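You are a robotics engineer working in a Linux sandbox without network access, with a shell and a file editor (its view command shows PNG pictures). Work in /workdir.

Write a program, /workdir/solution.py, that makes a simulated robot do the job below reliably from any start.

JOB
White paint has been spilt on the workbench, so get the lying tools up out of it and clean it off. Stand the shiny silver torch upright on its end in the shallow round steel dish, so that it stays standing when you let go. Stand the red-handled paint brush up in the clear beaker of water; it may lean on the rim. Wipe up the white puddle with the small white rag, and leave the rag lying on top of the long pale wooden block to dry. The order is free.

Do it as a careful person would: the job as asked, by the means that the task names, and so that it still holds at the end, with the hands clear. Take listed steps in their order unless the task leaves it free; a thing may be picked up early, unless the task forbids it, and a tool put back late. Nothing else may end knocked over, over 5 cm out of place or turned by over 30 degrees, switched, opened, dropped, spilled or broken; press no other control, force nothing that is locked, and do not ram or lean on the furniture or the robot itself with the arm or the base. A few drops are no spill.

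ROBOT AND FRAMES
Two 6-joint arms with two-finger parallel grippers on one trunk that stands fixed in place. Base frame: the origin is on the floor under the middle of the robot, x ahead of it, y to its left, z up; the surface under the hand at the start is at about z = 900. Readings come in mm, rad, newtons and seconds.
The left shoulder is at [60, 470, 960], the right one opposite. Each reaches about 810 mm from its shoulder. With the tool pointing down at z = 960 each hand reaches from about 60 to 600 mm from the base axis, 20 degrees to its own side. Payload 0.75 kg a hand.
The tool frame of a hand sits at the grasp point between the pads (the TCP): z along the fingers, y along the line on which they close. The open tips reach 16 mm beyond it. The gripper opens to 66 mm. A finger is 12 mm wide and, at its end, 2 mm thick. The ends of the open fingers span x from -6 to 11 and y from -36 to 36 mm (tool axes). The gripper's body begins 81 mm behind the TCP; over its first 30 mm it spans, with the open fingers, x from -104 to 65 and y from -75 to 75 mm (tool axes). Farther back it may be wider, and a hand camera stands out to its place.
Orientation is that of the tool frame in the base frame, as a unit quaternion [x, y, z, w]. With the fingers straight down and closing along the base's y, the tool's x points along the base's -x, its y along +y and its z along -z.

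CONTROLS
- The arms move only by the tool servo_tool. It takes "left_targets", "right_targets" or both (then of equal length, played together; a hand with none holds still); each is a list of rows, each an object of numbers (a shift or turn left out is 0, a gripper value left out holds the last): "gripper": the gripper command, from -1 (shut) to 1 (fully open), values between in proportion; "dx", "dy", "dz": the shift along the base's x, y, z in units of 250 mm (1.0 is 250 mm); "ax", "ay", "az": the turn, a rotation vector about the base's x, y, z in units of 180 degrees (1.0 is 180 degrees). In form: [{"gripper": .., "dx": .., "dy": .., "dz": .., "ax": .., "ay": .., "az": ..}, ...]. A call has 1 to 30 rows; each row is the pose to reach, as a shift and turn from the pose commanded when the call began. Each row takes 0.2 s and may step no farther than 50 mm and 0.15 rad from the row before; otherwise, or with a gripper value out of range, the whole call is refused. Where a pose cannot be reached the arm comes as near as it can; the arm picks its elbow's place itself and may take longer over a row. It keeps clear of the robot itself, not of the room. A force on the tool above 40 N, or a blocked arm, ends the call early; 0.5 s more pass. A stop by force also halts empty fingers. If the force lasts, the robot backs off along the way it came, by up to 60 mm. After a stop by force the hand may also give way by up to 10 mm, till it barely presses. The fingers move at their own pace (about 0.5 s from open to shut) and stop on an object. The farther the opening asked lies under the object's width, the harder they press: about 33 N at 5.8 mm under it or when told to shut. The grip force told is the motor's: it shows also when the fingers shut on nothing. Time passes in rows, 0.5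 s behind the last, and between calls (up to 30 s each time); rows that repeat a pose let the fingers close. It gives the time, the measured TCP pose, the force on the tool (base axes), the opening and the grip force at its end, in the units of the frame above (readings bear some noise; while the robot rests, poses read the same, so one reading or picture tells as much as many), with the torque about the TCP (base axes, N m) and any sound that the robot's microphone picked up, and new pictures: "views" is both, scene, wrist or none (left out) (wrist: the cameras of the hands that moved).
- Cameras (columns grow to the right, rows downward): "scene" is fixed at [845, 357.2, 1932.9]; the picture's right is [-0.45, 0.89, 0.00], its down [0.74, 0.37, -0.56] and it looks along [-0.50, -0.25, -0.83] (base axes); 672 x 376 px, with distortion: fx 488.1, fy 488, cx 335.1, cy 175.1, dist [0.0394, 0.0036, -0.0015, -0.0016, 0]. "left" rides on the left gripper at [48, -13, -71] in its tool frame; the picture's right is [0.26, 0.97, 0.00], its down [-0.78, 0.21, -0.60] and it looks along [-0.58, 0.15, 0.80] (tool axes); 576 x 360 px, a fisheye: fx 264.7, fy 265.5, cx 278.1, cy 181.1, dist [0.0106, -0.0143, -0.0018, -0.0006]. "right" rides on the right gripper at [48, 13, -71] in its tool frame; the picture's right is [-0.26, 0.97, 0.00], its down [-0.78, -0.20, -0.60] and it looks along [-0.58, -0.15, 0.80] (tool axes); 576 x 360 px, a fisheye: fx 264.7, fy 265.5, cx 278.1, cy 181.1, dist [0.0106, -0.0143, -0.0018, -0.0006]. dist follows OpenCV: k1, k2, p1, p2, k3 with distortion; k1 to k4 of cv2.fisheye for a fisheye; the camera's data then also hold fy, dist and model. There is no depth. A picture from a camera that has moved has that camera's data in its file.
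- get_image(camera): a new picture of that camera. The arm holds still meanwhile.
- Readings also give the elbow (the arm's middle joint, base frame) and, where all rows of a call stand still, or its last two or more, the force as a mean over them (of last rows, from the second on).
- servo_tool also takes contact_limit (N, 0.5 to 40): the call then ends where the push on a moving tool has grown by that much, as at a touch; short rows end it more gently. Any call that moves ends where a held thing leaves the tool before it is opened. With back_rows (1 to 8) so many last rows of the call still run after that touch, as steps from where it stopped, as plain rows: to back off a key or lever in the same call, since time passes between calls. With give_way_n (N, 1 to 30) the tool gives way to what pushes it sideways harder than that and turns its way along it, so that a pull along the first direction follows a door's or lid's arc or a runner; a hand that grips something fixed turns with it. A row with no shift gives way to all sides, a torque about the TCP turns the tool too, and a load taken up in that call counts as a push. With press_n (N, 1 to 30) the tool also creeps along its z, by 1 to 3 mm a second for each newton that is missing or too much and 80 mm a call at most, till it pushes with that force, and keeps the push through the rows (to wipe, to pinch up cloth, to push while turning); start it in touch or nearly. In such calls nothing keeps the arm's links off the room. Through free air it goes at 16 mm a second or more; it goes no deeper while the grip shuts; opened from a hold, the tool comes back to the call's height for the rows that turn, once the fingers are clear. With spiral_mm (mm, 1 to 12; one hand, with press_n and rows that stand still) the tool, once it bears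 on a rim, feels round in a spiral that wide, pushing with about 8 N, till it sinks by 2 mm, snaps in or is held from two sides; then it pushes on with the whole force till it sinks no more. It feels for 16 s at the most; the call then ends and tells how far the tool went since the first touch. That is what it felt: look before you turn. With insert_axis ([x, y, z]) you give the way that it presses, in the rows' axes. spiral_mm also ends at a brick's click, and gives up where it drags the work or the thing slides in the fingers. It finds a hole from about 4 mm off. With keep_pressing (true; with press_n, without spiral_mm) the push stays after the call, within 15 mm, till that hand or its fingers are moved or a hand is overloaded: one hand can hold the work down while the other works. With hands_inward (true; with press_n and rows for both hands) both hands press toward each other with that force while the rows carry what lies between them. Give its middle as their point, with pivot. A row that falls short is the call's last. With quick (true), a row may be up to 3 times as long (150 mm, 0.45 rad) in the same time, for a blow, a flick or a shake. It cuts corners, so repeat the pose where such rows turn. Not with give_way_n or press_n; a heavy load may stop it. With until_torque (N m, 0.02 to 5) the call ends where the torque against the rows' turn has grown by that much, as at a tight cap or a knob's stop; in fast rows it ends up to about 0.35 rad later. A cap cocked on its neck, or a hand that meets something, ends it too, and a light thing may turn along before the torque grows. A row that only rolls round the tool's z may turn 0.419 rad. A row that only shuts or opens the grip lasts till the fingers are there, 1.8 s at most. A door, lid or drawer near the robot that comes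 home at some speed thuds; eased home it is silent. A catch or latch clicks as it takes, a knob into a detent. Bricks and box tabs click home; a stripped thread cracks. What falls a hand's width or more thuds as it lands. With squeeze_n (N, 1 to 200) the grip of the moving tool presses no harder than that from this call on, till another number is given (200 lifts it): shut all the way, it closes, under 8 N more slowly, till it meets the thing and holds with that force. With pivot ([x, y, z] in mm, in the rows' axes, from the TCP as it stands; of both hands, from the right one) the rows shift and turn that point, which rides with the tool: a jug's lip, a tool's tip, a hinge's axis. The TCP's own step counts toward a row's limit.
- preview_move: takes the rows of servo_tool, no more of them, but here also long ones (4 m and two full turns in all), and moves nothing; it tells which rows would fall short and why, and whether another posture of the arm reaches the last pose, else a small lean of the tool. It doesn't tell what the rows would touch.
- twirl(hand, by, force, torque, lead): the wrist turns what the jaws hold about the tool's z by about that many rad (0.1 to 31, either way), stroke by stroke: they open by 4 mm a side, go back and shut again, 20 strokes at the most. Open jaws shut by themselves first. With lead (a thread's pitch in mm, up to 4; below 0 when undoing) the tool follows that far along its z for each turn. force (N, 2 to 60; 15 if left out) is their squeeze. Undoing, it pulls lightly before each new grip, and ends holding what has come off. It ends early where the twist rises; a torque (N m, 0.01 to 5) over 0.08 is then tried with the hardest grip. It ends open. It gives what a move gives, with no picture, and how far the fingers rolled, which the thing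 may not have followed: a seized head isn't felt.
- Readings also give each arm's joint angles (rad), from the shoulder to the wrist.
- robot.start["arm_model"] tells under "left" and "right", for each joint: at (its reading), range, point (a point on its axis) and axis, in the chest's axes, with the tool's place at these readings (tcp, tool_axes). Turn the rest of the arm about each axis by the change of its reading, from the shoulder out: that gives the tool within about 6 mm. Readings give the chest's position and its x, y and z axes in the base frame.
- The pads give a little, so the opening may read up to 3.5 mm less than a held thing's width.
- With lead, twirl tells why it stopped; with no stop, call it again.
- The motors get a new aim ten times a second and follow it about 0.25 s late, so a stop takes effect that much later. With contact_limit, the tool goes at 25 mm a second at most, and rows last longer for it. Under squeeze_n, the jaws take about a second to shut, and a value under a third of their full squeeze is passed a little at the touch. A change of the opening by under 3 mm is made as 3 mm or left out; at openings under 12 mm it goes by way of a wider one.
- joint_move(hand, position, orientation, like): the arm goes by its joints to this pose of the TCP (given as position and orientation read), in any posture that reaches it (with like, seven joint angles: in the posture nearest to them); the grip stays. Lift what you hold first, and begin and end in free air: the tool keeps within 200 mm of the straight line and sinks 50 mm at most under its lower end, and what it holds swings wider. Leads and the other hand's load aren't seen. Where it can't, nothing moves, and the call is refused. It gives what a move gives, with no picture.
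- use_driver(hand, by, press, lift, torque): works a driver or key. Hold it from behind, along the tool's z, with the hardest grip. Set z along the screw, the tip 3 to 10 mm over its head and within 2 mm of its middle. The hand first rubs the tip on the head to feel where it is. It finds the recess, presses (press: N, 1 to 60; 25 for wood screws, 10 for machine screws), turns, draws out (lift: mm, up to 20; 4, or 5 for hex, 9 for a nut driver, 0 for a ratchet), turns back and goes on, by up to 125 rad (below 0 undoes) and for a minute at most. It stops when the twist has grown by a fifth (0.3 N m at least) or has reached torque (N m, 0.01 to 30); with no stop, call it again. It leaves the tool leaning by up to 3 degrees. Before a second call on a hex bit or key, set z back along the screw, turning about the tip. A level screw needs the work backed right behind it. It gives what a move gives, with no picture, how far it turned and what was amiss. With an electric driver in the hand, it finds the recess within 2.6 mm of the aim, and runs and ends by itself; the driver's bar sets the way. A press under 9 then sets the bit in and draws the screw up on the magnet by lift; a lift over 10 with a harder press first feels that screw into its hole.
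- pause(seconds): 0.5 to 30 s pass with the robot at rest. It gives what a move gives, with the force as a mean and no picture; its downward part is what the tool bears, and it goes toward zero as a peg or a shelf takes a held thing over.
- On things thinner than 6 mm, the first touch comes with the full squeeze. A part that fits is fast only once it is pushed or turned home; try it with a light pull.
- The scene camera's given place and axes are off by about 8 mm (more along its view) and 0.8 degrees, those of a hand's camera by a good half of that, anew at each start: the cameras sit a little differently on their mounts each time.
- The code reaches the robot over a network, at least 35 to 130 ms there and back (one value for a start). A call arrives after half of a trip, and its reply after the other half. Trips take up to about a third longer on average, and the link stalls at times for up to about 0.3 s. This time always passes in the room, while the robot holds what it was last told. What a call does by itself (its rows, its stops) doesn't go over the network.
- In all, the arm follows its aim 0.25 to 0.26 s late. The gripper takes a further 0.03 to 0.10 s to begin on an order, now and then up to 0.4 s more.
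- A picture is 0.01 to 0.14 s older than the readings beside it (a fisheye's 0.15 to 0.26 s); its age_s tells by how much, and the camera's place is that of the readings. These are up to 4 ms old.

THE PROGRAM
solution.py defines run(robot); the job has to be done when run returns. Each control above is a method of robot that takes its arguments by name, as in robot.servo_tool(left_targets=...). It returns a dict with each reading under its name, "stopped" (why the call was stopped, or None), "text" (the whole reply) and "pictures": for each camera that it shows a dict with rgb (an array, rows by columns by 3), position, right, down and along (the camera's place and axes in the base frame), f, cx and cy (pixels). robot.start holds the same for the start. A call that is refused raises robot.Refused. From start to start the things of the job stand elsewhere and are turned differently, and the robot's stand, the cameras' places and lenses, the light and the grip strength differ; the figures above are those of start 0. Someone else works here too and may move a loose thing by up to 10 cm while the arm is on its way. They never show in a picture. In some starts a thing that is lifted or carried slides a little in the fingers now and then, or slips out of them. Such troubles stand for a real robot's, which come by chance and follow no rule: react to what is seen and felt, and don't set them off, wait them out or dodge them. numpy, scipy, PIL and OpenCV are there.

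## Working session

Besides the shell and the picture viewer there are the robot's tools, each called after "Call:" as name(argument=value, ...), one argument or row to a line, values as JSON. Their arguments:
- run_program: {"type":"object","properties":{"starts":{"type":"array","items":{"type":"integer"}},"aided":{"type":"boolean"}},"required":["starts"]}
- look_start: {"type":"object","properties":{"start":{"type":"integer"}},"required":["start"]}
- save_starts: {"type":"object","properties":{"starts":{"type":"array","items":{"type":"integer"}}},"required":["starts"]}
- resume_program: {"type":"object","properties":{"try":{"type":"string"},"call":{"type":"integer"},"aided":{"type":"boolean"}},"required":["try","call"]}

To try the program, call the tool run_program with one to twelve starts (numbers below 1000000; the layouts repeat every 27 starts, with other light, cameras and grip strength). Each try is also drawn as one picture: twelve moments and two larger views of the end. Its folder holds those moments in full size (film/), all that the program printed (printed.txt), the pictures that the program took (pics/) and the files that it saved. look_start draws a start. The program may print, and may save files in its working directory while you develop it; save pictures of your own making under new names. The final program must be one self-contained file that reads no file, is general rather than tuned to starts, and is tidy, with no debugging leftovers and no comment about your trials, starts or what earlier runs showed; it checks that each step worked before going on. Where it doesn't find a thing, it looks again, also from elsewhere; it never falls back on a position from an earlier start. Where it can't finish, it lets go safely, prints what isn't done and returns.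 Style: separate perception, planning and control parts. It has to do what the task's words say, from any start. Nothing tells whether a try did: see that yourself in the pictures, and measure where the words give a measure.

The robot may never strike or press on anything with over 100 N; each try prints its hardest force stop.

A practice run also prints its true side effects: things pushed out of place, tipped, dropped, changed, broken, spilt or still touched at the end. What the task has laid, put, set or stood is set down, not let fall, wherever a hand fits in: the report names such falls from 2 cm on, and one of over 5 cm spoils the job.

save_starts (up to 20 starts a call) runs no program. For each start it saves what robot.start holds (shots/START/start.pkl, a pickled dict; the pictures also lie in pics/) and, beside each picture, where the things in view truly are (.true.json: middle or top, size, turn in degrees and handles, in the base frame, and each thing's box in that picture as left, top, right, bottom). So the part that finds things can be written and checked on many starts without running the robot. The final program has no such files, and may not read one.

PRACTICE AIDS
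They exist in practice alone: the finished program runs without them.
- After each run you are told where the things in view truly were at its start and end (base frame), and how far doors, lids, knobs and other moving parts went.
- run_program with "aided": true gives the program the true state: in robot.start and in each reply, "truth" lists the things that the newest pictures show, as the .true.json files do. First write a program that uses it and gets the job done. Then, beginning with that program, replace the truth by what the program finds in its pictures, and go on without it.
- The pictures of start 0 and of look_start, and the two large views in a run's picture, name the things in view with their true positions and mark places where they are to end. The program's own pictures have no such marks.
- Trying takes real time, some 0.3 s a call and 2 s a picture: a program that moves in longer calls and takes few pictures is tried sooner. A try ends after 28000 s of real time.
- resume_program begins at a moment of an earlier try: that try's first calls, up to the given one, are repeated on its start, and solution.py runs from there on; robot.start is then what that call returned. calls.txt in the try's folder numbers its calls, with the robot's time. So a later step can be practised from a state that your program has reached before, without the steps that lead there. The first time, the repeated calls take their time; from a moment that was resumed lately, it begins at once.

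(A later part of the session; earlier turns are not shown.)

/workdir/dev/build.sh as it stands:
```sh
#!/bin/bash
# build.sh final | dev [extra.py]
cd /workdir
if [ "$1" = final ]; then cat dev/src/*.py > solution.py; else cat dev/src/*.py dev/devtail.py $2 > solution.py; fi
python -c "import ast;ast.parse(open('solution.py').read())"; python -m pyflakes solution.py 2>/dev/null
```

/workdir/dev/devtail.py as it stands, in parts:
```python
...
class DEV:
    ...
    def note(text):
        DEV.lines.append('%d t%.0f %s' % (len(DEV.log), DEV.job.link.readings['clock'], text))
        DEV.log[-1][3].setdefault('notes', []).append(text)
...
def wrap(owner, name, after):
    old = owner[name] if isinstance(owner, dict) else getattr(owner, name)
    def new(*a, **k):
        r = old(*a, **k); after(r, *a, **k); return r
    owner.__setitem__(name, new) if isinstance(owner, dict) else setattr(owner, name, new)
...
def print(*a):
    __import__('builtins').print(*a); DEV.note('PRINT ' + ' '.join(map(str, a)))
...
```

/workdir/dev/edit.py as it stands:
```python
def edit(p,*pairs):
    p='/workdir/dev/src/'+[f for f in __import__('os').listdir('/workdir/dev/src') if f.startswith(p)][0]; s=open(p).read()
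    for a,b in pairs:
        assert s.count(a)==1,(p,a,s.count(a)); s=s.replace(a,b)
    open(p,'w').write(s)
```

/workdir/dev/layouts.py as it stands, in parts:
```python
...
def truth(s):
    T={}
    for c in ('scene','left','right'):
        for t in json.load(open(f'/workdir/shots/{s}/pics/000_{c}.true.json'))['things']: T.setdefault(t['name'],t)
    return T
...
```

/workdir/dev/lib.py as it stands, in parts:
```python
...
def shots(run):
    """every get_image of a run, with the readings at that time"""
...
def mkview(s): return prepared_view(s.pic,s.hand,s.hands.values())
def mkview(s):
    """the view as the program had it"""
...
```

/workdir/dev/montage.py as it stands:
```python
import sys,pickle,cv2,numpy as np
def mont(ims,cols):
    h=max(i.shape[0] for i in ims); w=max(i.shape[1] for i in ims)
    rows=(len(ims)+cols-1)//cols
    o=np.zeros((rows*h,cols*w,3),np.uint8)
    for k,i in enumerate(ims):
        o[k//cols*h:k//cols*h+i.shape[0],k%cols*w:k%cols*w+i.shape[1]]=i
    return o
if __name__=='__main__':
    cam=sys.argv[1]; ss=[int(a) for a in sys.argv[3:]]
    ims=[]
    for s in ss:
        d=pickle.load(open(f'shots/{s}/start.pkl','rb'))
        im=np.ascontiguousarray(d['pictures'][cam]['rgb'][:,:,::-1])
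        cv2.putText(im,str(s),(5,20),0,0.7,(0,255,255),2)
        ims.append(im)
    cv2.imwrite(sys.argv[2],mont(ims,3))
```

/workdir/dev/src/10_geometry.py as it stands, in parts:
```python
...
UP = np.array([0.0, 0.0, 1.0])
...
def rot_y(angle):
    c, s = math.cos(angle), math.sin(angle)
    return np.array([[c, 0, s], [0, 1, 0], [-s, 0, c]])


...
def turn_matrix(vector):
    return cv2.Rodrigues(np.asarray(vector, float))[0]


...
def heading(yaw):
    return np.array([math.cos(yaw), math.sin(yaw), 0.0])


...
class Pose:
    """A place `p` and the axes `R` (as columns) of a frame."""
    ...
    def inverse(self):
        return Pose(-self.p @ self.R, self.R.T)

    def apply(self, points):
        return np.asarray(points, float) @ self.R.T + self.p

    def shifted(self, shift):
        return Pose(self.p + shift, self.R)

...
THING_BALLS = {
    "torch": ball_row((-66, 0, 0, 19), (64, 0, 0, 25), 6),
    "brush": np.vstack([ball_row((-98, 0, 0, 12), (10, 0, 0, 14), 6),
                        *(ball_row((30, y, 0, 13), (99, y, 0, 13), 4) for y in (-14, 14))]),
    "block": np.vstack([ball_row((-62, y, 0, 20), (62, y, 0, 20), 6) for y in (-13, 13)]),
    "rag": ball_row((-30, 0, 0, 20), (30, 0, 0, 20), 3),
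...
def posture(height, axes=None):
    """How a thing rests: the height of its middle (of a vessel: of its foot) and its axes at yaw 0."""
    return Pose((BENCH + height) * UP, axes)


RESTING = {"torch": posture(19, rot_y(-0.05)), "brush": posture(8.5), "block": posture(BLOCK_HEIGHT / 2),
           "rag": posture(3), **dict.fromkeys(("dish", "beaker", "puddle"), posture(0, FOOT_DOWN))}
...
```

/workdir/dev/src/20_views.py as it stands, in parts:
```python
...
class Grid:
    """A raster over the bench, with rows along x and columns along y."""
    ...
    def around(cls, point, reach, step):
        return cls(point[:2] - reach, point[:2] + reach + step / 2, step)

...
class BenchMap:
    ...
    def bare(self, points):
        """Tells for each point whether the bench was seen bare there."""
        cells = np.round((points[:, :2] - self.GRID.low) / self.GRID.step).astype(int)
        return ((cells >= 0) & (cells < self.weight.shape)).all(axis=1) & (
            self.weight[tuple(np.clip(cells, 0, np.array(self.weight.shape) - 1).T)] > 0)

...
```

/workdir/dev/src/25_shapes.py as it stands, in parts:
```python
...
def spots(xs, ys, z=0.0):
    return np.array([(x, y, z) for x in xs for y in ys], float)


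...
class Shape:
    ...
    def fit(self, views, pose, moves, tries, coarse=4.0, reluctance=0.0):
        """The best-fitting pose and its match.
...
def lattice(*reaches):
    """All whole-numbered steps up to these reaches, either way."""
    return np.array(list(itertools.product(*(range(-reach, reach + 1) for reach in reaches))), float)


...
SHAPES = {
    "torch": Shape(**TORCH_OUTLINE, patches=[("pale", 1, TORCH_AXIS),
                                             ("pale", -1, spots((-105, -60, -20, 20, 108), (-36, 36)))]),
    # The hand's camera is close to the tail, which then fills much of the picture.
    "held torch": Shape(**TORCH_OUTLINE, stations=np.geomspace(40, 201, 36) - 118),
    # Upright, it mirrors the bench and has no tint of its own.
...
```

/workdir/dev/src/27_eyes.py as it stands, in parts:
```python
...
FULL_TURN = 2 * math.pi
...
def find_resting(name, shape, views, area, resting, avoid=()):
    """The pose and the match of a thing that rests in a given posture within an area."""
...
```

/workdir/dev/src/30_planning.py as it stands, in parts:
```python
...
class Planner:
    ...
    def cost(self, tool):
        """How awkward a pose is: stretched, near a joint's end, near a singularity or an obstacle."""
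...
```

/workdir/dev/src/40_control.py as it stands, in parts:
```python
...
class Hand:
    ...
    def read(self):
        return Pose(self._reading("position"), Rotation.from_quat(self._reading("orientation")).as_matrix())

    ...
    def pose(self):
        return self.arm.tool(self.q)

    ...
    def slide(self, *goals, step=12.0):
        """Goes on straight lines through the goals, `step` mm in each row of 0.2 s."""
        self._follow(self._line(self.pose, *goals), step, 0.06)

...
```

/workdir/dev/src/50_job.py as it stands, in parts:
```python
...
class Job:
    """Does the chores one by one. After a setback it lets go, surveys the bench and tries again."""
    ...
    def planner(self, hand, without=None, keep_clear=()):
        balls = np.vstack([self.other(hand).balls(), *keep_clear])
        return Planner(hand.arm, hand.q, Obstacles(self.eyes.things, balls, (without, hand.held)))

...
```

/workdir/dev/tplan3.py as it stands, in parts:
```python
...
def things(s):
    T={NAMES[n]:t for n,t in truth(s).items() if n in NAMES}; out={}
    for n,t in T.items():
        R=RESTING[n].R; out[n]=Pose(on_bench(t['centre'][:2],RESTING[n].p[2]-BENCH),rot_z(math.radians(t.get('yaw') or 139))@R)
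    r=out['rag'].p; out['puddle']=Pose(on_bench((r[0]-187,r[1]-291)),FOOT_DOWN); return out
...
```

View /workdir/view/m0.png

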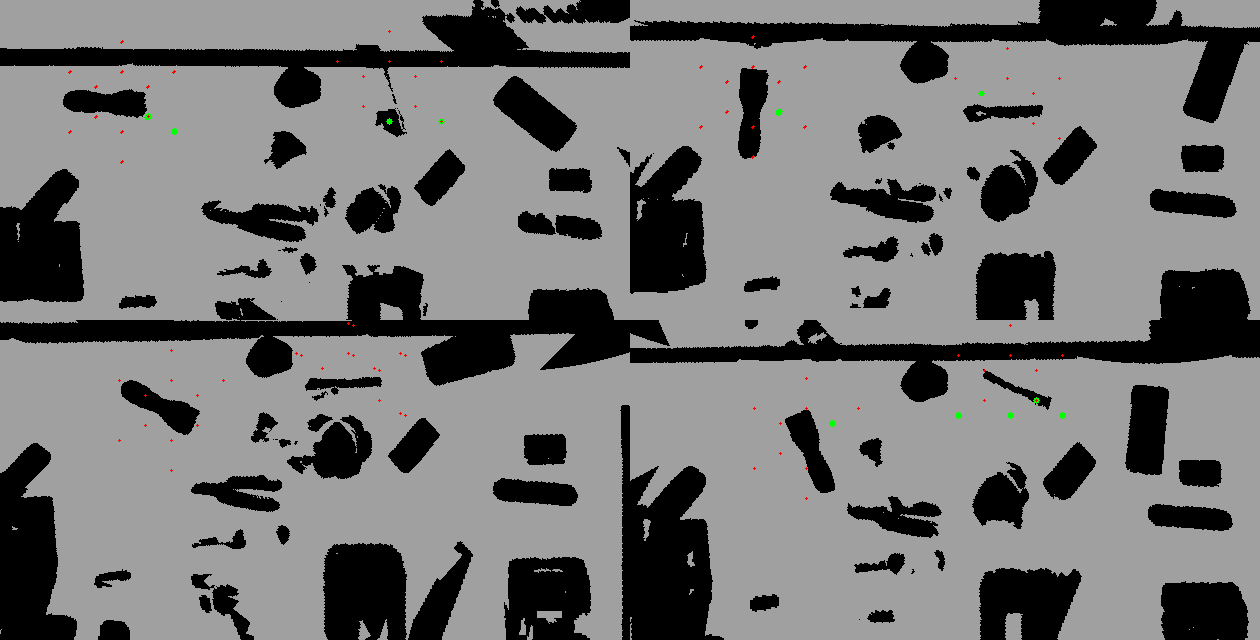

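```bash
cd /workdir && cat > /tmp/e1.py <<'EOF'
import sys; sys.path.insert(0,'/workdir/dev')
from edit import edit
edit('27',
('''        """Tells whether the torch or the brush could be laid at a pose: amid the things, and on bare bench."""
        amid = cv2.convexHull(np.float32([seen.p[:2] for seen in self.first_seen.values()]))
        needed = pose.apply(spots(range(-110, 111, 10), range(-40, 41, 10)))
        own_place = (np.abs(self.first_seen[name].inverse().apply(needed)[:, :2]) < (125, 40)).all(axis=1)
        return cv2.pointPolygonTest(amid, pose.p[:2].tolist(), True) > -15 and (own_place | self.map.bare(needed)).all()
''','''        """Tells whether the torch or the brush could be laid at a pose.

        The bench has to be bare there, and all the way from where the thing first lay, so that no edge lies between.
        """
        first, reach = self.first_seen[name], np.abs(THING_BALLS[name][:, 0]).max() + 25
        needed = np.vstack([pose.apply(spots(np.linspace(-reach, reach, 25), range(-36, 37, 9))),
                            np.linspace(first.p, pose.p, 40)])
        own_place = (np.abs(first.inverse().apply(needed)[:, :2]) < (reach + 10, 40)).all(axis=1)
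        return (own_place | self.map.bare(needed)).all()
'''))
edit('30',
('''distance * heading(k * FULL_TURN / 6) for distance in (60, 120) for k in range(6)]''','''distance * heading(k * FULL_TURN / 8) for distance in (55, 110) for k in range(8)]'''),
('''for turn in (0, -0.7, 0.7, -1.4, 1.4)]''','''for turn in np.linspace(-1.5, 1.5, 7)]'''))
EOF
python /tmp/e1.py; cat > dev/exp/topple.py <<'EOF'

_oc = Job.open_chores
Job.open_chores = lambda self: {k: v for k, v in _oc(self).items() if 'torch' in k}
_lower = Job.lower; DONE = []
def lower(self, hand, placing):
    _lower(self, hand, placing)
    if not DONE:
        DONE.append(1)
        foot = placing.thing.apply((83, 0, 0)); k = int(abs(self.eyes.things['dish'].p[1])) % 3
        hand.slide(hand.pose.shifted(12 * UP), step=4)
        axis = hand.pose.R[:, 1] if k == 0 else np.cross(UP, hand.pose.R[:, 1]) * (1 if k == 1 else -1)
        for a in (0.5, -0.5, 0.4, -0.4):
            T = Pose(foot) @ Pose((0, 0, 0), turn_matrix(a * axis)) @ Pose(-foot) @ hand.pose
            if not math.isinf(self.planner(hand).cost(T)): break
        hand.slide(T, step=6)
Job.lower = lower
wrap(Eyes, 'search_toppled', lambda r, self, views: DEV.note('toppled %s' % ('torch' in self.things)))
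EOF
dev/build.sh dev dev/exp/topple.py
```

```text
(no output)
```

Call:
run_program(
  starts=[21,22,23,24],
  aided=true,
)

```text
start 21: the program ran to its end; ended at 275 s after 182 calls; force stops 0; side effects: none; picture: runs/038_start21/film.png
truly, at the start (base frame, mm): torch middle [358.0, 144.0, 922.0], turned -80.0 degrees; steel parts dish middle [531.0, 43.0, 921.0], turned -85.0 degrees; paint brush middle [341.0, -449.0, 908.0], turned 165.0 degrees; water beaker middle [429.0, -139.0, 960.0], turned 92.0 degrees; white rag middle [495.0, 191.0, 903.0], its own corners [[442.0, 207.0, 903.0], [514.0, 143.0, 903.0], [547.0, 173.0, 903.0], [475.0, 237.0, 903.0]], 100% lying open; maple offcut middle [315.0, 432.0, 910.0], turned 56.0 degrees; old bridge plate middle [500.0, 450.0, 906.0], turned -90.0 degrees; sanding block middle [528.0, -589.0, 910.0], turned -42.0 degrees; dull control plate middle [590.0, 430.0, 901.0], turned -95.0 degrees; black meter plug middle [597.0, -720.0, 967.0], turned -86.0 degrees; guitar neck middle [104.0, -821.0, 992.0], turned -21.0 degrees; inner neck holder bar middle [159.0, -857.0, 1020.0], turned to -0.0 degrees (shut 0.0, open 110.0); spare knob middle [654.0, -574.0, 912.0], turned -50.0 degrees; red meter plug middle [606.0, -738.0, 967.0], turned -86.0 degrees
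truly, at the end (base frame, mm): torch middle [429.0, 77.0, 942.0], turned -26.0 degrees; steel parts dish middle [531.0, 43.0, 921.0], turned -84.0 degrees; paint brush middle [341.0, -449.0, 908.0], turned 165.0 degrees; water beaker middle [429.0, -139.0, 960.0], turned 92.0 degrees; white rag middle [495.0, 191.0, 903.0], its own corners [[442.0, 207.0, 903.0], [514.0, 143.0, 903.0], [547.0, 173.0, 903.0], [475.0, 237.0, 903.0]], 100% lying open; maple offcut middle [315.0, 432.0, 910.0], turned 56.0 degrees; old bridge plate middle [500.0, 450.0, 906.0], turned -90.0 degrees; sanding block middle [528.0, -589.0, 910.0], turned -42.0 degrees; dull control plate middle [590.0, 430.0, 901.0], turned -95.0 degrees; guitar neck middle [104.0, -821.0, 992.0], turned -21.0 degrees; inner neck holder bar middle [159.0, -857.0, 1020.0], turned to -0.0 degrees (shut 0.0, open 110.0)
truly, parts that move: inner neck holder bar turns from 0 (shut) to 110 (open) degrees: -0 at the start, -0 to -0 on the way, -0 at the end; cleaner start key slides from 0 (shut) to 2 (open) mm: -0 at the start, -0 to -0 on the way, -0 at the end; cleaner lid turns from 0 (shut) to 105 (open) degrees: -0 at the start, -0 to -0 on the way, -0 at the end; buffing wheel turns from 0 (shut) to 360 (open) degrees: 0 at the start, 0 to 0 on the way, 0 at the end; kitchen scale tare button slides from 0 (shut) to 2 (open) mm: -0 at the start, -0 to -0 on the way, -0 at the end; buffer power key slides from 0 (shut) to 2 (open) mm: -0 at the start, -0 to -0 on the way, -0 at the end; multimeter dial turns from 0 (shut) to 180 (open) degrees: 0 at the start, 0 to 0 on the way, 0 at the end
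Setback: the torch did not stay in its place.
Setback: the torch has moved.
Setback: the torch was not found.
Setback: the torch was not found.
Setback: the torch has moved.
Not done: the torch does not stand in the dish.

start 22: the program ran to its end; ended at 288 s after 185 calls; force stops 0; side effects: none; picture: runs/038_start22/film.png
truly, at the start (base frame, mm): torch middle [390.0, 165.0, 922.0], turned -79.0 degrees; steel parts dish middle [574.0, 86.0, 921.0], turned 2.0 degrees; paint brush middle [565.0, -319.0, 908.0], turned 15.0 degrees; water beaker middle [546.0, -74.0, 960.0], turned -172.0 degrees; white rag middle [595.0, 241.0, 903.0], its own corners [[542.0, 257.0, 903.0], [614.0, 193.0, 903.0], [647.0, 223.0, 903.0], [575.0, 287.0, 903.0]], 100% lying open; maple offcut middle [415.0, 471.0, 910.0], turned -143.0 degrees; guitar neck middle [204.0, -771.0, 992.0], turned -21.0 degrees; inner neck holder bar middle [259.0, -807.0, 1020.0], turned to -0.0 degrees (shut 0.0, open 110.0); outer neck holder bar middle [95.0, -746.0, 980.0], turned to 0.6 degrees (shut 0.0, open 110.0); G guitar string middle [282.0, -815.0, 933.0]; B guitar string middle [300.0, -821.0, 941.0]; high E guitar string middle [324.0, -824.0, 944.0]; sanding block middle [628.0, -539.0, 910.0], turned -42.0 degrees; D guitar string middle [277.0, -820.0, 930.0]; A guitar string middle [282.0, -833.0, 932.0]; low E guitar string middle [292.0, -842.0, 934.0]
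truly, at the end (base frame, mm): torch middle [683.0, 89.0, 947.0], turned -178.0 degrees; steel parts dish middle [574.0, 86.0, 921.0], turned 2.0 degrees; paint brush middle [565.0, -319.0, 908.0], turned 15.0 degrees; water beaker middle [546.0, -74.0, 960.0], turned -172.0 degrees; white rag middle [595.0, 241.0, 903.0], its own corners [[542.0, 257.0, 903.0], [614.0, 193.0, 903.0], [647.0, 223.0, 903.0], [575.0, 287.0, 903.0]], 100% lying open; maple offcut middle [415.0, 471.0, 910.0], turned -143.0 degrees; guitar neck middle [204.0, -771.0, 992.0], turned -21.0 degrees; inner neck holder bar middle [259.0, -807.0, 1020.0], turned to -0.0 degrees (shut 0.0, open 110.0); sixth tuning peg middle [36.0, -662.0, 975.0], turned to 0.0 degrees (shut 0.0, open 360.0); outer neck holder bar middle [95.0, -746.0, 980.0], turned to 0.6 degrees (shut 0.0, open 110.0); G guitar string middle [282.0, -815.0, 933.0]; B guitar string middle [300.0, -821.0, 941.0]; high E guitar string middle [324.0, -824.0, 944.0]; D guitar string middle [277.0, -820.0, 930.0]; old bridge plate middle [600.0, 500.0, 906.0], turned -90.0 degrees
truly, parts that move: inner neck holder bar turns from 0 (shut) to 110 (open) degrees: -0 at the start, -0 to -0 on the way, -0 at the end; outer neck holder bar turns from 0 (shut) to 110 (open) degrees: 0.6 at the start, 0.6 to 0.6 on the way, 0.6 at the end; cleaner start key slides from 0 (shut) to 2 (open) mm: -0 at the start, -0 to -0 on the way, -0 at the end; cleaner lid turns from 0 (shut) to 105 (open) degrees: -0 at the start, -0 to -0 on the way, -0 at the end; buffing wheel turns from 0 (shut) to 360 (open) degrees: 0 at the start, 0 to 0 on the way, 0 at the end; kitchen scale tare button slides from 0 (shut) to 2 (open) mm: -0 at the start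, -0 to -0 on the way, -0 at the end; sixth tuning peg turns from 0 (shut) to 360 (open) degrees: 0 at the start, 0 to 0 on the way, 0 at the end
Setback: the left arm cannot follow the line.
Setback: the torch was not found.
Setback: the torch was not found.
Setback: the torch was not found.
Setback: the torch was not found.
Not done: the torch does not stand in the dish.

start 23: the program ran to its end; ended at 266 s after 173 calls; force stops 0; side effects: none; picture: runs/038_start23/film.png
truly, at the start (base frame, mm): torch middle [319.0, 249.0, 922.0], turned 155.0 degrees; steel parts dish middle [577.0, 94.0, 921.0], turned 19.0 degrees; paint brush middle [335.0, -325.0, 908.0], turned -2.0 degrees; water beaker middle [460.0, -70.0, 960.0], turned -90.0 degrees; white rag middle [495.0, 241.0, 903.0], its own corners [[442.0, 257.0, 903.0], [514.0, 193.0, 903.0], [547.0, 223.0, 903.0], [475.0, 287.0, 903.0]], 100% lying open; maple offcut middle [362.0, 436.0, 910.0], turned -26.0 degrees; sanding block middle [528.0, -539.0, 910.0], turned -42.0 degrees; inner neck holder bar middle [159.0, -807.0, 1020.0], turned to -0.0 degrees (shut 0.0, open 110.0); guitar neck middle [104.0, -771.0, 992.0], turned -21.0 degrees; black meter plug middle [597.0, -670.0, 967.0], turned -86.0 degrees; red meter plug middle [606.0, -688.0, 967.0], turned -86.0 degrees; high E guitar string middle [224.0, -824.0, 944.0]; B guitar string middle [200.0, -821.0, 941.0]; G guitar string middle [182.0, -815.0, 933.0]; spare knob middle [654.0, -524.0, 912.0], turned -50.0 degrees; D guitar string middle [177.0, -820.0, 930.0]
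truly, at the end (base frame, mm): torch middle [650.0, 78.0, 961.0], turned 157.0 degrees; steel parts dish middle [577.0, 94.0, 921.0], turned 18.0 degrees; paint brush middle [335.0, -325.0, 908.0], turned -2.0 degrees; water beaker middle [460.0, -70.0, 960.0], turned -90.0 degrees; white rag middle [495.0, 241.0, 903.0], its own corners [[442.0, 257.0, 903.0], [514.0, 193.0, 903.0], [547.0, 223.0, 903.0], [475.0, 287.0, 903.0]], 100% lying open; maple offcut middle [362.0, 436.0, 910.0], turned -26.0 degrees; old bridge plate middle [500.0, 500.0, 906.0], turned -90.0 degrees; sanding block middle [528.0, -539.0, 910.0], turned -42.0 degrees; inner neck holder bar middle [159.0, -807.0, 1020.0], turned to -0.0 degrees (shut 0.0, open 110.0); guitar neck middle [104.0, -771.0, 992.0], turned -21.0 degrees; dull control plate middle [590.0, 480.0, 901.0], turned -95.0 degrees; black meter plug middle [597.0, -670.0, 967.0], turned -86.0 degrees; high E guitar string middle [224.0, -824.0, 944.0]; B guitar string middle [200.0, -821.0, 941.0]
truly, parts that move: inner neck holder bar turns from 0 (shut) to 110 (open) degrees: -0 at the start, -0 to -0 on the way, -0 at the end; buffing wheel turns from 0 (shut) to 360 (open) degrees: 0 at the start, 0 to 0 on the way, 0 at the end; buffer power key slides from 0 (shut) to 2 (open) mm: -0 at the start, -0 to -0 on the way, -0 at the end; cleaner start key slides from 0 (shut) to 2 (open) mm: -0 at the start, -0 to -0 on the way, -0 at the end; cleaner lid turns from 0 (shut) to 105 (open) degrees: -0 at the start, -0 to -0 on the way, -0 at the end; kitchen scale tare button slides from 0 (shut) to 2 (open) mm: -0 at the start, -0 to -0 on the way, -0 at the end; multimeter dial turns from 0 (shut) to 180 (open) degrees: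 0 at the start, 0 to 0 on the way, 0 at the end
Setback: the left arm cannot follow the line.
Setback: the torch was not found.
Setback: the torch was not found.
Setback: the torch was not found.
Setback: the torch was not found.
Not done: the torch does not stand in the dish.

start 24: the program ran to its end; ended at 344 s after 225 calls; force stops 0; side effects: none; picture: runs/038_start24/film.png
truly, at the start (base frame, mm): torch middle [338.0, 192.0, 922.0], turned 160.0 degrees; steel parts dish middle [568.0, 112.0, 921.0], turned 91.0 degrees; paint brush middle [445.0, -305.0, 908.0], turned 72.0 degrees; water beaker middle [438.0, -54.0, 960.0], turned 74.0 degrees; white rag middle [495.0, 241.0, 903.0], its own corners [[442.0, 257.0, 903.0], [514.0, 193.0, 903.0], [547.0, 223.0, 903.0], [475.0, 287.0, 903.0]], 100% lying open; maple offcut middle [397.0, 492.0, 910.0], turned -119.0 degrees; sanding block middle [528.0, -539.0, 910.0], turned -42.0 degrees; guitar neck middle [104.0, -771.0, 992.0], turned -21.0 degrees; black meter plug middle [597.0, -670.0, 967.0], turned -86.0 degrees; red meter plug middle [606.0, -688.0, 967.0], turned -86.0 degrees; high E guitar string middle [224.0, -824.0, 944.0]; B guitar string middle [200.0, -821.0, 941.0]; G guitar string middle [182.0, -815.0, 933.0]; spare knob middle [654.0, -524.0, 912.0], turned -50.0 degrees; D guitar string middle [177.0, -820.0, 930.0]; blue parts bin middle [668.0, -533.0, 926.0], turned -86.0 degrees
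truly, at the end (base frame, mm): torch middle [467.0, 148.0, 940.0], turned -15.0 degrees; steel parts dish middle [568.0, 112.0, 921.0], turned 91.0 degrees; paint brush middle [445.0, -305.0, 908.0], turned 72.0 degrees; water beaker middle [438.0, -54.0, 960.0], turned 74.0 degrees; white rag middle [495.0, 241.0, 903.0], its own corners [[442.0, 257.0, 903.0], [514.0, 193.0, 903.0], [547.0, 223.0, 903.0], [475.0, 287.0, 903.0]], 100% lying open; maple offcut middle [397.0, 492.0, 910.0], turned -119.0 degrees; old bridge plate middle [500.0, 500.0, 906.0], turned -90.0 degrees; sanding block middle [528.0, -539.0, 910.0], turned -42.0 degrees; inner neck holder bar middle [159.0, -807.0, 1020.0], turned to -0.0 degrees (shut 0.0, open 110.0); guitar neck middle [104.0, -771.0, 992.0], turned -21.0 degrees; dull control plate middle [590.0, 480.0, 901.0], turned -95.0 degrees; black meter plug middle [597.0, -670.0, 967.0], turned -86.0 degrees; high E guitar string middle [224.0, -824.0, 944.0]; B guitar string middle [200.0, -821.0, 941.0]; G guitar string middle [182.0, -815.0, 933.0]
truly, parts that move: buffing wheel turns from 0 (shut) to 360 (open) degrees: 0 at the start, 0 to 0 on the way, 0 at the end; buffer power key slides from 0 (shut) to 2 (open) mm: -0 at the start, -0 to -0 on the way, -0 at the end; cleaner lid turns from 0 (shut) to 105 (open) degrees: -0 at the start, -0 to -0 on the way, -0 at the end; kitchen scale tare button slides from 0 (shut) to 2 (open) mm: -0 at the start, -0 to -0 on the way, -0 at the end; cleaner start key slides from 0 (shut) to 2 (open) mm: -0 at the start, -0 to -0 on the way, -0 at the end; multimeter dial turns from 0 (shut) to 180 (open) degrees: 0 at the start, 0 to 0 on the way, 0 at the end; inner neck holder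 bar turns from 0 (shut) to 110 (open) degrees: -0 at the start, -0 to -0 on the way, -0 at the end
Setback: the torch does not sit well in the fingers.
Setback: the torch did not stay in its place.
Setback: the torch is no longer in sight.
Setback: the torch has moved.
Setback: the torch has moved.
Not done: the torch does not stand in the dish.
```

```bash
cd /workdir && for s in 21 22 23 24; do echo == $s; grep -E "torch|PRINT|STOP|SOUND" runs/038_start$s/notes.txt | cut -c1-120 | sed 's/stopped in //' | tail -n +7 | head -14; done; cat dev/pics.py
```

```text
== 21
42 t59 held torch m0.25 ch[ 3.3 -4.4 -1.3][ 0.3 -0.8  0.1] at[ 530   52 1056] y109 t89 d[0 3 2] ty32.0 tt93
46 t64 held torch m0.23 ch[ 2.4 -4.1 -1.1][-0.1 -0.5  0.3] at[ 526   48 1025] y-26 t89 d[-1  4  1] ty0.0 tt94
57 t77 stand torch m0.12 at[480  53 996] y0 t90 d[ 51 -24  54] ty-26.0 tt105
63 t85 stand torch m0.03 at[476  40 996] y0 t90 d[ 47 -37  54] ty-26.0 tt105
63 t85 PRINT Setback: the torch did not stay in its place.
83 t111 stand torch m0.06 at[487  66 996] y0 t90 d[ 58 -11  54] ty-26.0 tt105
83 t111 rest torch n48 l0 m0.54 at[575 431 919] y82 t-3 d[146 354 -23] ty-26.0 tt105
83 t111 rest torch n48 l0 m0.51 at[409  58 919] y-44 t-3 d[-20 -19 -23] ty-26.0 tt105
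83 t111 plan torch left cost1.0 along0 tilt0.35
83 t111 plan torch left cost1.0 along0 tilt0.35
87 t126 rest torch n3 l0 m0.58 at[432  68 919] y-26 t-3 d[  3  -9 -23] ty-26.0 tt105
91 t130 rest torch n3 l0 m0.40 at[414  62 919] y-31 t-3 d[-15 -15 -23] ty-26.0 tt105
91 t130 rest torch n27 l0 m0.46 at[372 -85 919] y161 t-3 d[ -57 -162  -23] ty-26.0 tt105
91 t130 PRINT Setback: the torch has moved.
== 22
29 t45 plan torch left cost0.9 along0 tilt0.35
32 t49 rest torch n3 l0 m0.70 at[400  88 919] y-79 t-3 d[ 0 -9 -3] ty-80.0 tt0
35 t53 rest torch n3 l0 m0.67 at[401  79 919] y-80 t-3 d[  1 -18  -3] ty-80.0 tt0
42 t62 held torch m0.32 ch[-11.6   1.6   6.5][ 2.6  0.5 -2.2] at[406  65 985] y-79 t-1 d[  6 -29  -6] ty-80.0 tt4
49 t72 held torch m0.23 ch[ 1.   2.6 -1.8][-0.1  0.5 -0.1] at[ 566   73 1068] y77 t89 d[  3  -6 -13] ty38.0 tt92
55 t77 held torch m0.22 ch[-6.8  3.2  1.4][-0.8  1.2 -0.6] at[ 574   81 1049] y-55 t89 d[  4  -6 -22] ty13.0 tt92
59 t82 held torch m0.25 ch[-3.3  2.7  0.1][ 0.6  1.  -1.1] at[ 571   84 1027] y112 t90 d[  3  -5 -18] ty48.0 tt91
76 t104 stand torch m0.12 at[618  80 996] y0 t90 d[-65  -9  49] ty-178.0 tt19
76 t104 PRINT Setback: the left arm cannot follow the line.
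98 t138 stand torch m0.04 at[604 129 996] y0 t90 d[-79  40  49] ty-178.0 tt19
98 t138 rest torch n48 l0 m0.52 at[670 473 919] y88 t-3 d[-13 384 -28] ty-178.0 tt19
98 t138 rest torch n48 l0 m0.39 at[587 534 919] y93 t-3 d[-96 445 -28] ty-178.0 tt19
101 t151 rest torch n11 l28 m0.31 at[521  83 947] y-104 t10 d[-162   -6    0] ty-178.0 tt19
101 t151 rest torch n11 l29 m0.35 at[582  68 948] y14 t-15 d[-101  -21    1] ty-178.0 tt19
== 23
45 t66 held torch m0.25 ch[-4.4  3.2  5.1][1.7 1.2 3.4] at[ 576   87 1061] y-140 t89 d[-2 -5 -7] ty30.0 tt91
49 t70 held torch m0.23 ch[-4.   3.9  6.1][0.2 1.8 3.7] at[ 571   93 1030] y-38 t89 d[-1 -6 -6] ty25.0 tt92
64 t89 stand torch m0.15 at[593 118 996] y0 t90 d[-57  40  35] ty157.0 tt20
64 t89 PRINT Setback: the left arm cannot follow the line.
86 t122 stand torch m0.08 at[561 133 996] y0 t90 d[-89  55  35] ty157.0 tt20
86 t122 rest torch n48 l0 m0.55 at[578 477 919] y94 t-3 d[-72 399 -42] ty157.0 tt20
86 t122 rest torch n48 l0 m0.40 at[466 256 919] y150 t-3 d[-184  178  -42] ty157.0 tt20
89 t133 rest torch n11 l28 m0.35 at[619  86 947] y-23 t10 d[-31   8 -14] ty157.0 tt20
89 t133 rest torch n11 l29 m0.36 at[630  82 948] y152 t-15 d[-20   4 -13] ty157.0 tt20
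90 t137 PRINT Setback: the torch was not found.
108 t157 stand torch m0.09 at[527 120 996] y0 t90 d[-123   42   35] ty157.0 tt20
108 t157 rest torch n48 l0 m0.46 at[577 484 919] y92 t-3 d[-73 406 -42] ty157.0 tt20
108 t157 rest torch n48 l0 m0.38 at[505 234 919] y154 t-3 d[-145  156  -42] ty157.0 tt20
111 t169 rest torch n11 l28 m0.36 at[617  87 947] y-23 t10 d[-33   9 -14] ty157.0 tt20
== 24
46 t67 held torch m0.12 ch[ 1.7  0.7 -5. ][-0.8  0.2 -0.9] at[ 557  115 1068] y160 t66 d[-9  1  9] ty-11.0 tt94
46 t67 PRINT Setback: the torch does not sit well in the fingers.
76 t112 stand torch m0.05 at[520 113 996] y0 t90 d[185 -79  74] ty173.0 tt0
76 t112 rest torch n48 l0 m0.72 at[334 195 919] y171 t-3 d[-1  3 -3] ty173.0 tt0
76 t112 plan torch left cost3.2 along0 tilt0.35
76 t112 plan torch left cost3.2 along0 tilt0.35
81 t130 rest torch n3 l0 m0.72 at[334 193 919] y174 t-3 d[-1  1 -3] ty173.0 tt0
85 t134 rest torch n3 l0 m0.75 at[332 193 919] y174 t-3 d[-3  1 -3] ty173.0 tt0
93 t143 held torch m0.27 ch[-4.9 -2.3  2.2][0.7 0.5 2.2] at[330 194 992] y179 t-3 d[-9  2 -4] ty179.0 tt1
100 t152 held torch m0.25 ch[-3.3 -0.9 -0.4][1.  0.3 1.3] at[ 564  112 1058] y-114 t89 d[-1  1 -5] ty5.0 tt92
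104 t156 held torch m0.23 ch[-3.1 -0.5  1.1][-0.7  0.4  1.7] at[ 565  116 1026] y23 t90 d[ 1  0 -5] ty23.0 tt92
116 t171 stand torch m0.10 at[509 148 996] y0 t90 d[42  0 56] ty-15.0 tt155
122 t178 stand torch m0.09 at[515  84 996] y0 t90 d[ 48 -64  56] ty-15.0 tt155
122 t178 PRINT Setback: the torch did not stay in its place.
exec(open('/workdir/dev/lib.py').read())
# pics.py cols scale RUN:i,j,k RUN:...   (notes call numbers; nearest get_image at or after)
cols=int(sys.argv[1]); k=float(sys.argv[2]); ims=[]
for a in sys.argv[3:]:
    run,idx=a.split(':'); S=shots('/workdir/runs/'+run)
    for i in idx.split(','):
        s=[s for s in S if s.i>=int(i)][0]; im=cv2.resize(bgr(s.pic['rgb']),None,fx=k,fy=k,interpolation=cv2.INTER_AREA if k<1 else cv2.INTER_CUBIC)
        cv2.putText(im,'%s %d %s t%d'%(run,s.i,s.cam,s.t),(4,14),0,.45,(0,255,255)); ims.append(im)
save(ims,cols)
```

```bash
cd /workdir && python dev/pics.py 3 1 038_start21:87 038_start22:101 038_start23:89 038_start24:122 038_start24:40,46; sed -n 9,18p runs/038_start24/notes.txt | cut -c1-140
```

```text
21 t21 rest puddle n48 l0 m0.92 at[310 -51 900] y0 t90
21 t21 plan torch left cost5.0 along0 tilt0.35
21 t21 plan torch left cost5.0 along0 tilt0.35
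26 t45 reg left [-7  2  1][-0.8  0.4 -0.1] n152
26 t45 rest torch n3 l0 m0.72 at[337 192 919] y161 t-3 d[-1  0 -3] ty160.0 tt0
30 t49 rest torch n3 l0 m0.74 at[336 192 919] y161 t-3 d[-2  0 -3] ty160.0 tt0
35 t55 grip 0 z898.2 l F[0 2 5] g26.2/33.1
39 t59 reg left [0 0 0][0. 0. 0.] n0
39 t59 held torch m0.24 ch[-0.9 -2.   8.5][ 0.4 24.   1.1] at[335 191 986] y173 t21 d[-3  1 -2] ty172.0 tt25
46 t67 held torch m0.12 ch[ 1.7  0.7 -5. ][-0.8  0.2 -0.9] at[ 557  115 1068] y160 t66 d[-9  1  9] ty-11.0 tt94
```

View /workdir/view/m0.png

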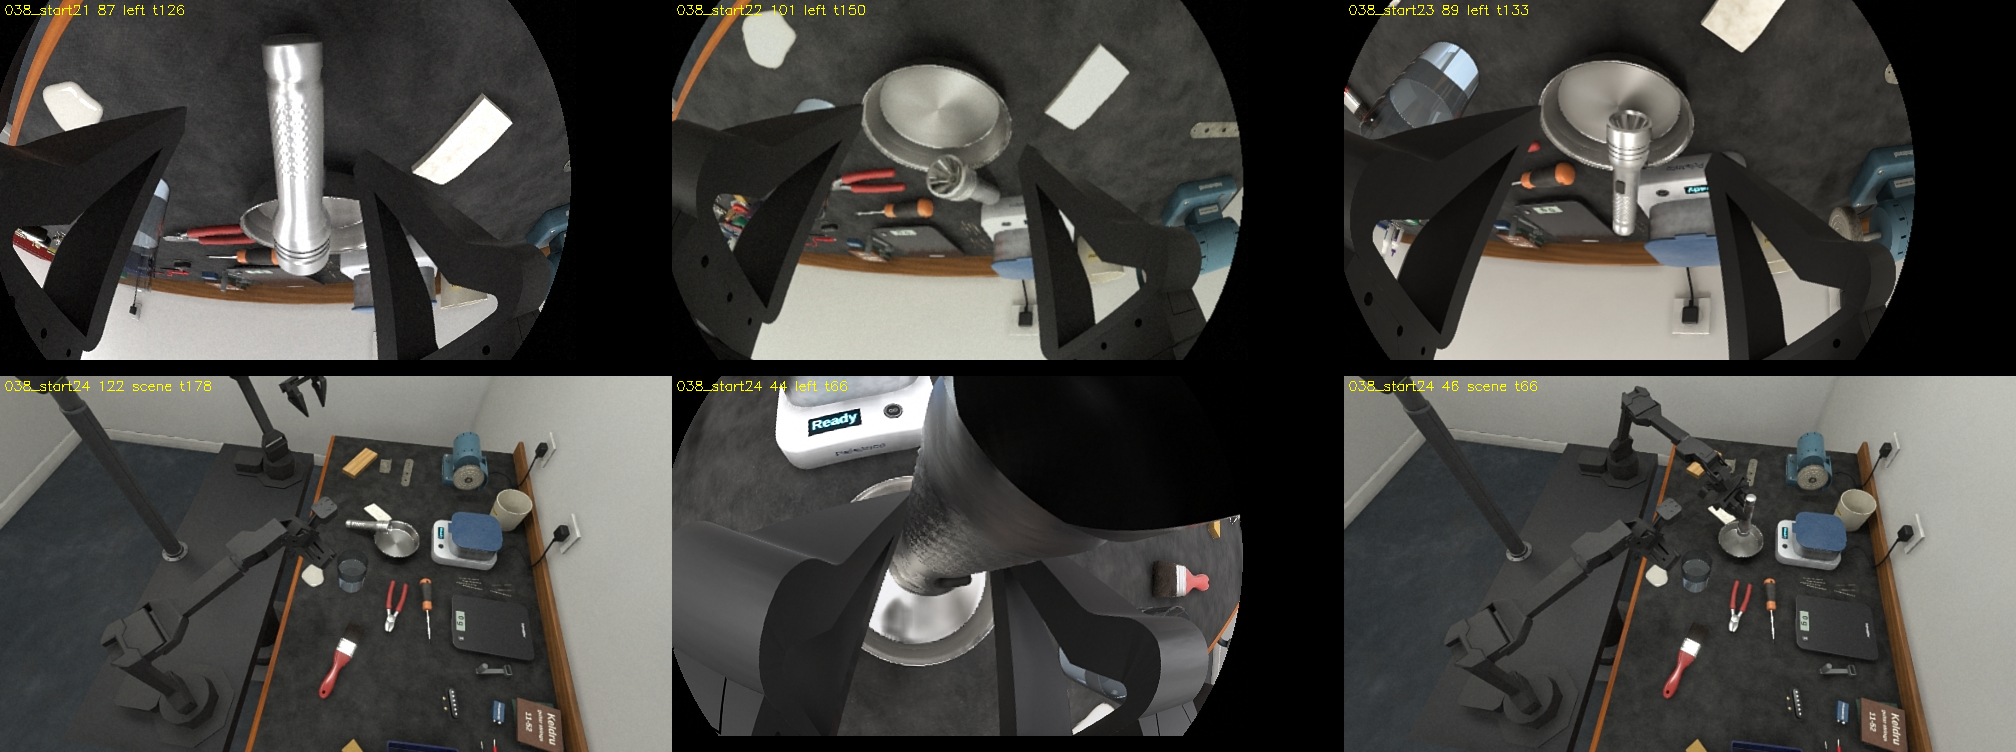

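```bash
cd /workdir && cat > dev/t33.py <<'EOF'
exec(open('/workdir/dev/lib.py').read())
POST=(RESTING['torch'],posture(47, rot_y(0.18)), posture(48, rot_y(-0.27)),posture(41, rot_y(-0.3)),posture(38, rot_y(0.22)))
def go(tag,vs,dish,T):
    t=time.time(); sh=SHAPES['toppled torch']
    R=[find_resting('torch',sh,vs,Grid.around(dish.p,120,10.),r) for r in POST]
    P,m=max(R,key=lambda r:r[1])
    y=P.R[:,1]; moves=np.array([(*4*P.R[:,0],0,0,0),(*3*y,0,0,0),(0,0,4,0,0,0),(0,0,0,*0.05*y),(0,0,0,0,0,.05)])
    Q,m2=sh.fit(vs,P,moves,lattice(1,1,2,2,1),coarse=3.0)
    print(tag,' '.join('%.2f'%r[1] for r in R),(P.p-T['centre']).round(),round(math.degrees(P.yaw)),T['yaw'],'| %.2f'%m2,(Q.p-T['centre']).round(),round(math.degrees(Q.yaw)),'%.2f'%-Q.R[2,0],'%.0fs'%(time.time()-t))
for run,surv,close in (('038_start21',83,87),('038_start22',98,101),('038_start23',86,89),('038_start24',141,None),('035_start13',205,69),('036_start6',89,93)):
    S=shots('/workdir/runs/'+run); k=[k for k,s in enumerate(S) if s.i>=surv][0]
    while S[k-4].cam!='scene': k+=1
    vs=[mkview(s) for s in S[k-4:k-1]]; dish=Pose(*S[k].ex['things']['dish']); T=S[k].truth['torch']
    go(run+' survey',vs,dish,T)
    if close: c=mkview([s for s in S if s.i>=close][0]); go(run+' close',[c],dish,T); go(run+' both',[c]+vs,dish,T)
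EOF
python dev/t33.py
```

```text
038_start21 survey 0.37 0.40 0.47 0.46 0.39 [-6.  4.  6.] -25 -26.0 | 0.50 [-6.  3.  4.] -20 -0.39 5s
038_start21 close 0.47 0.39 0.48 0.52 0.41 [-8.  1. -1.] -22 -26.0 | 0.60 [-2. -1. -4.] -22 -0.47 2s
038_start21 both 0.35 0.38 0.45 0.47 0.35 [-8.  1. -1.] -23 -26.0 | 0.52 [-7.  2.  2.] -22 -0.36 9s
038_start22 survey 0.35 0.38 0.43 0.43 0.37 [ 4. -1.  1.] -172 -178.0 | 0.45 [3. 0. 3.] -175 -0.32 4s
038_start22 close 0.32 0.41 0.42 0.44 0.38 [-91. 111.  -6.] -52 -178.0 | 0.51 [-95. 110.  -1.] -48 -0.17 1s
038_start22 both 0.29 0.31 0.38 0.38 0.31 [  1. -10.  -6.] -173 -178.0 | 0.43 [ 3. -1.  1.] -175 -0.33 6s
038_start23 survey 0.35 0.38 0.35 0.36 0.38 [ 48.  67. -14.] -85 157.0 | 0.40 [ 51.  64. -27.] -86 0.06 4s
038_start23 close 0.43 0.46 0.41 0.42 0.45 [ 52.  39. -14.] 66 157.0 | 0.47 [ 63.  33. -23.] 68 0.21 1s
038_start23 both 0.29 0.39 0.35 0.36 0.38 [  5.  -8. -14.] 156 157.0 | 0.51 [ 1. -5. -3.] 157 0.33 6s
038_start24 survey 0.40 0.38 0.47 0.49 0.39 [-0.  1.  1.] -15 -15.0 | 0.51 [-5.  3.  3.] -14 -0.38 6s
035_start13 survey 0.38 0.47 0.39 0.39 0.43 [-0. -4.  1.] -54 -56.0 | 0.47 [-2. -1.  5.] -54 0.17 4s
035_start13 close 0.54 0.63 0.43 0.43 0.54 [-2. -1.  1.] -54 -56.0 | 0.66 [-2. -1.  4.] -54 0.15 1s
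035_start13 both 0.38 0.51 0.38 0.37 0.41 [-2. -2.  1.] -54 -56.0 | 0.54 [-2. -1.  5.] -54 0.18 5s
036_start6 survey 0.28 0.29 0.30 0.30 0.32 [ 245. -154.   16.] -32 -60.0 | 0.33 [ 240. -162.    0.] -40 0.40 4s
036_start6 close 0.38 0.41 0.38 0.35 0.44 [ 235. -164.   16.] -63 -60.0 | 0.44 [ 235. -164.   16.] -63 0.21 1s
036_start6 both 0.25 0.29 0.29 0.29 0.31 [ 237. -167.   16.] -62 -60.0 | 0.31 [ 237. -166.   14.] -62 0.24 7s
```

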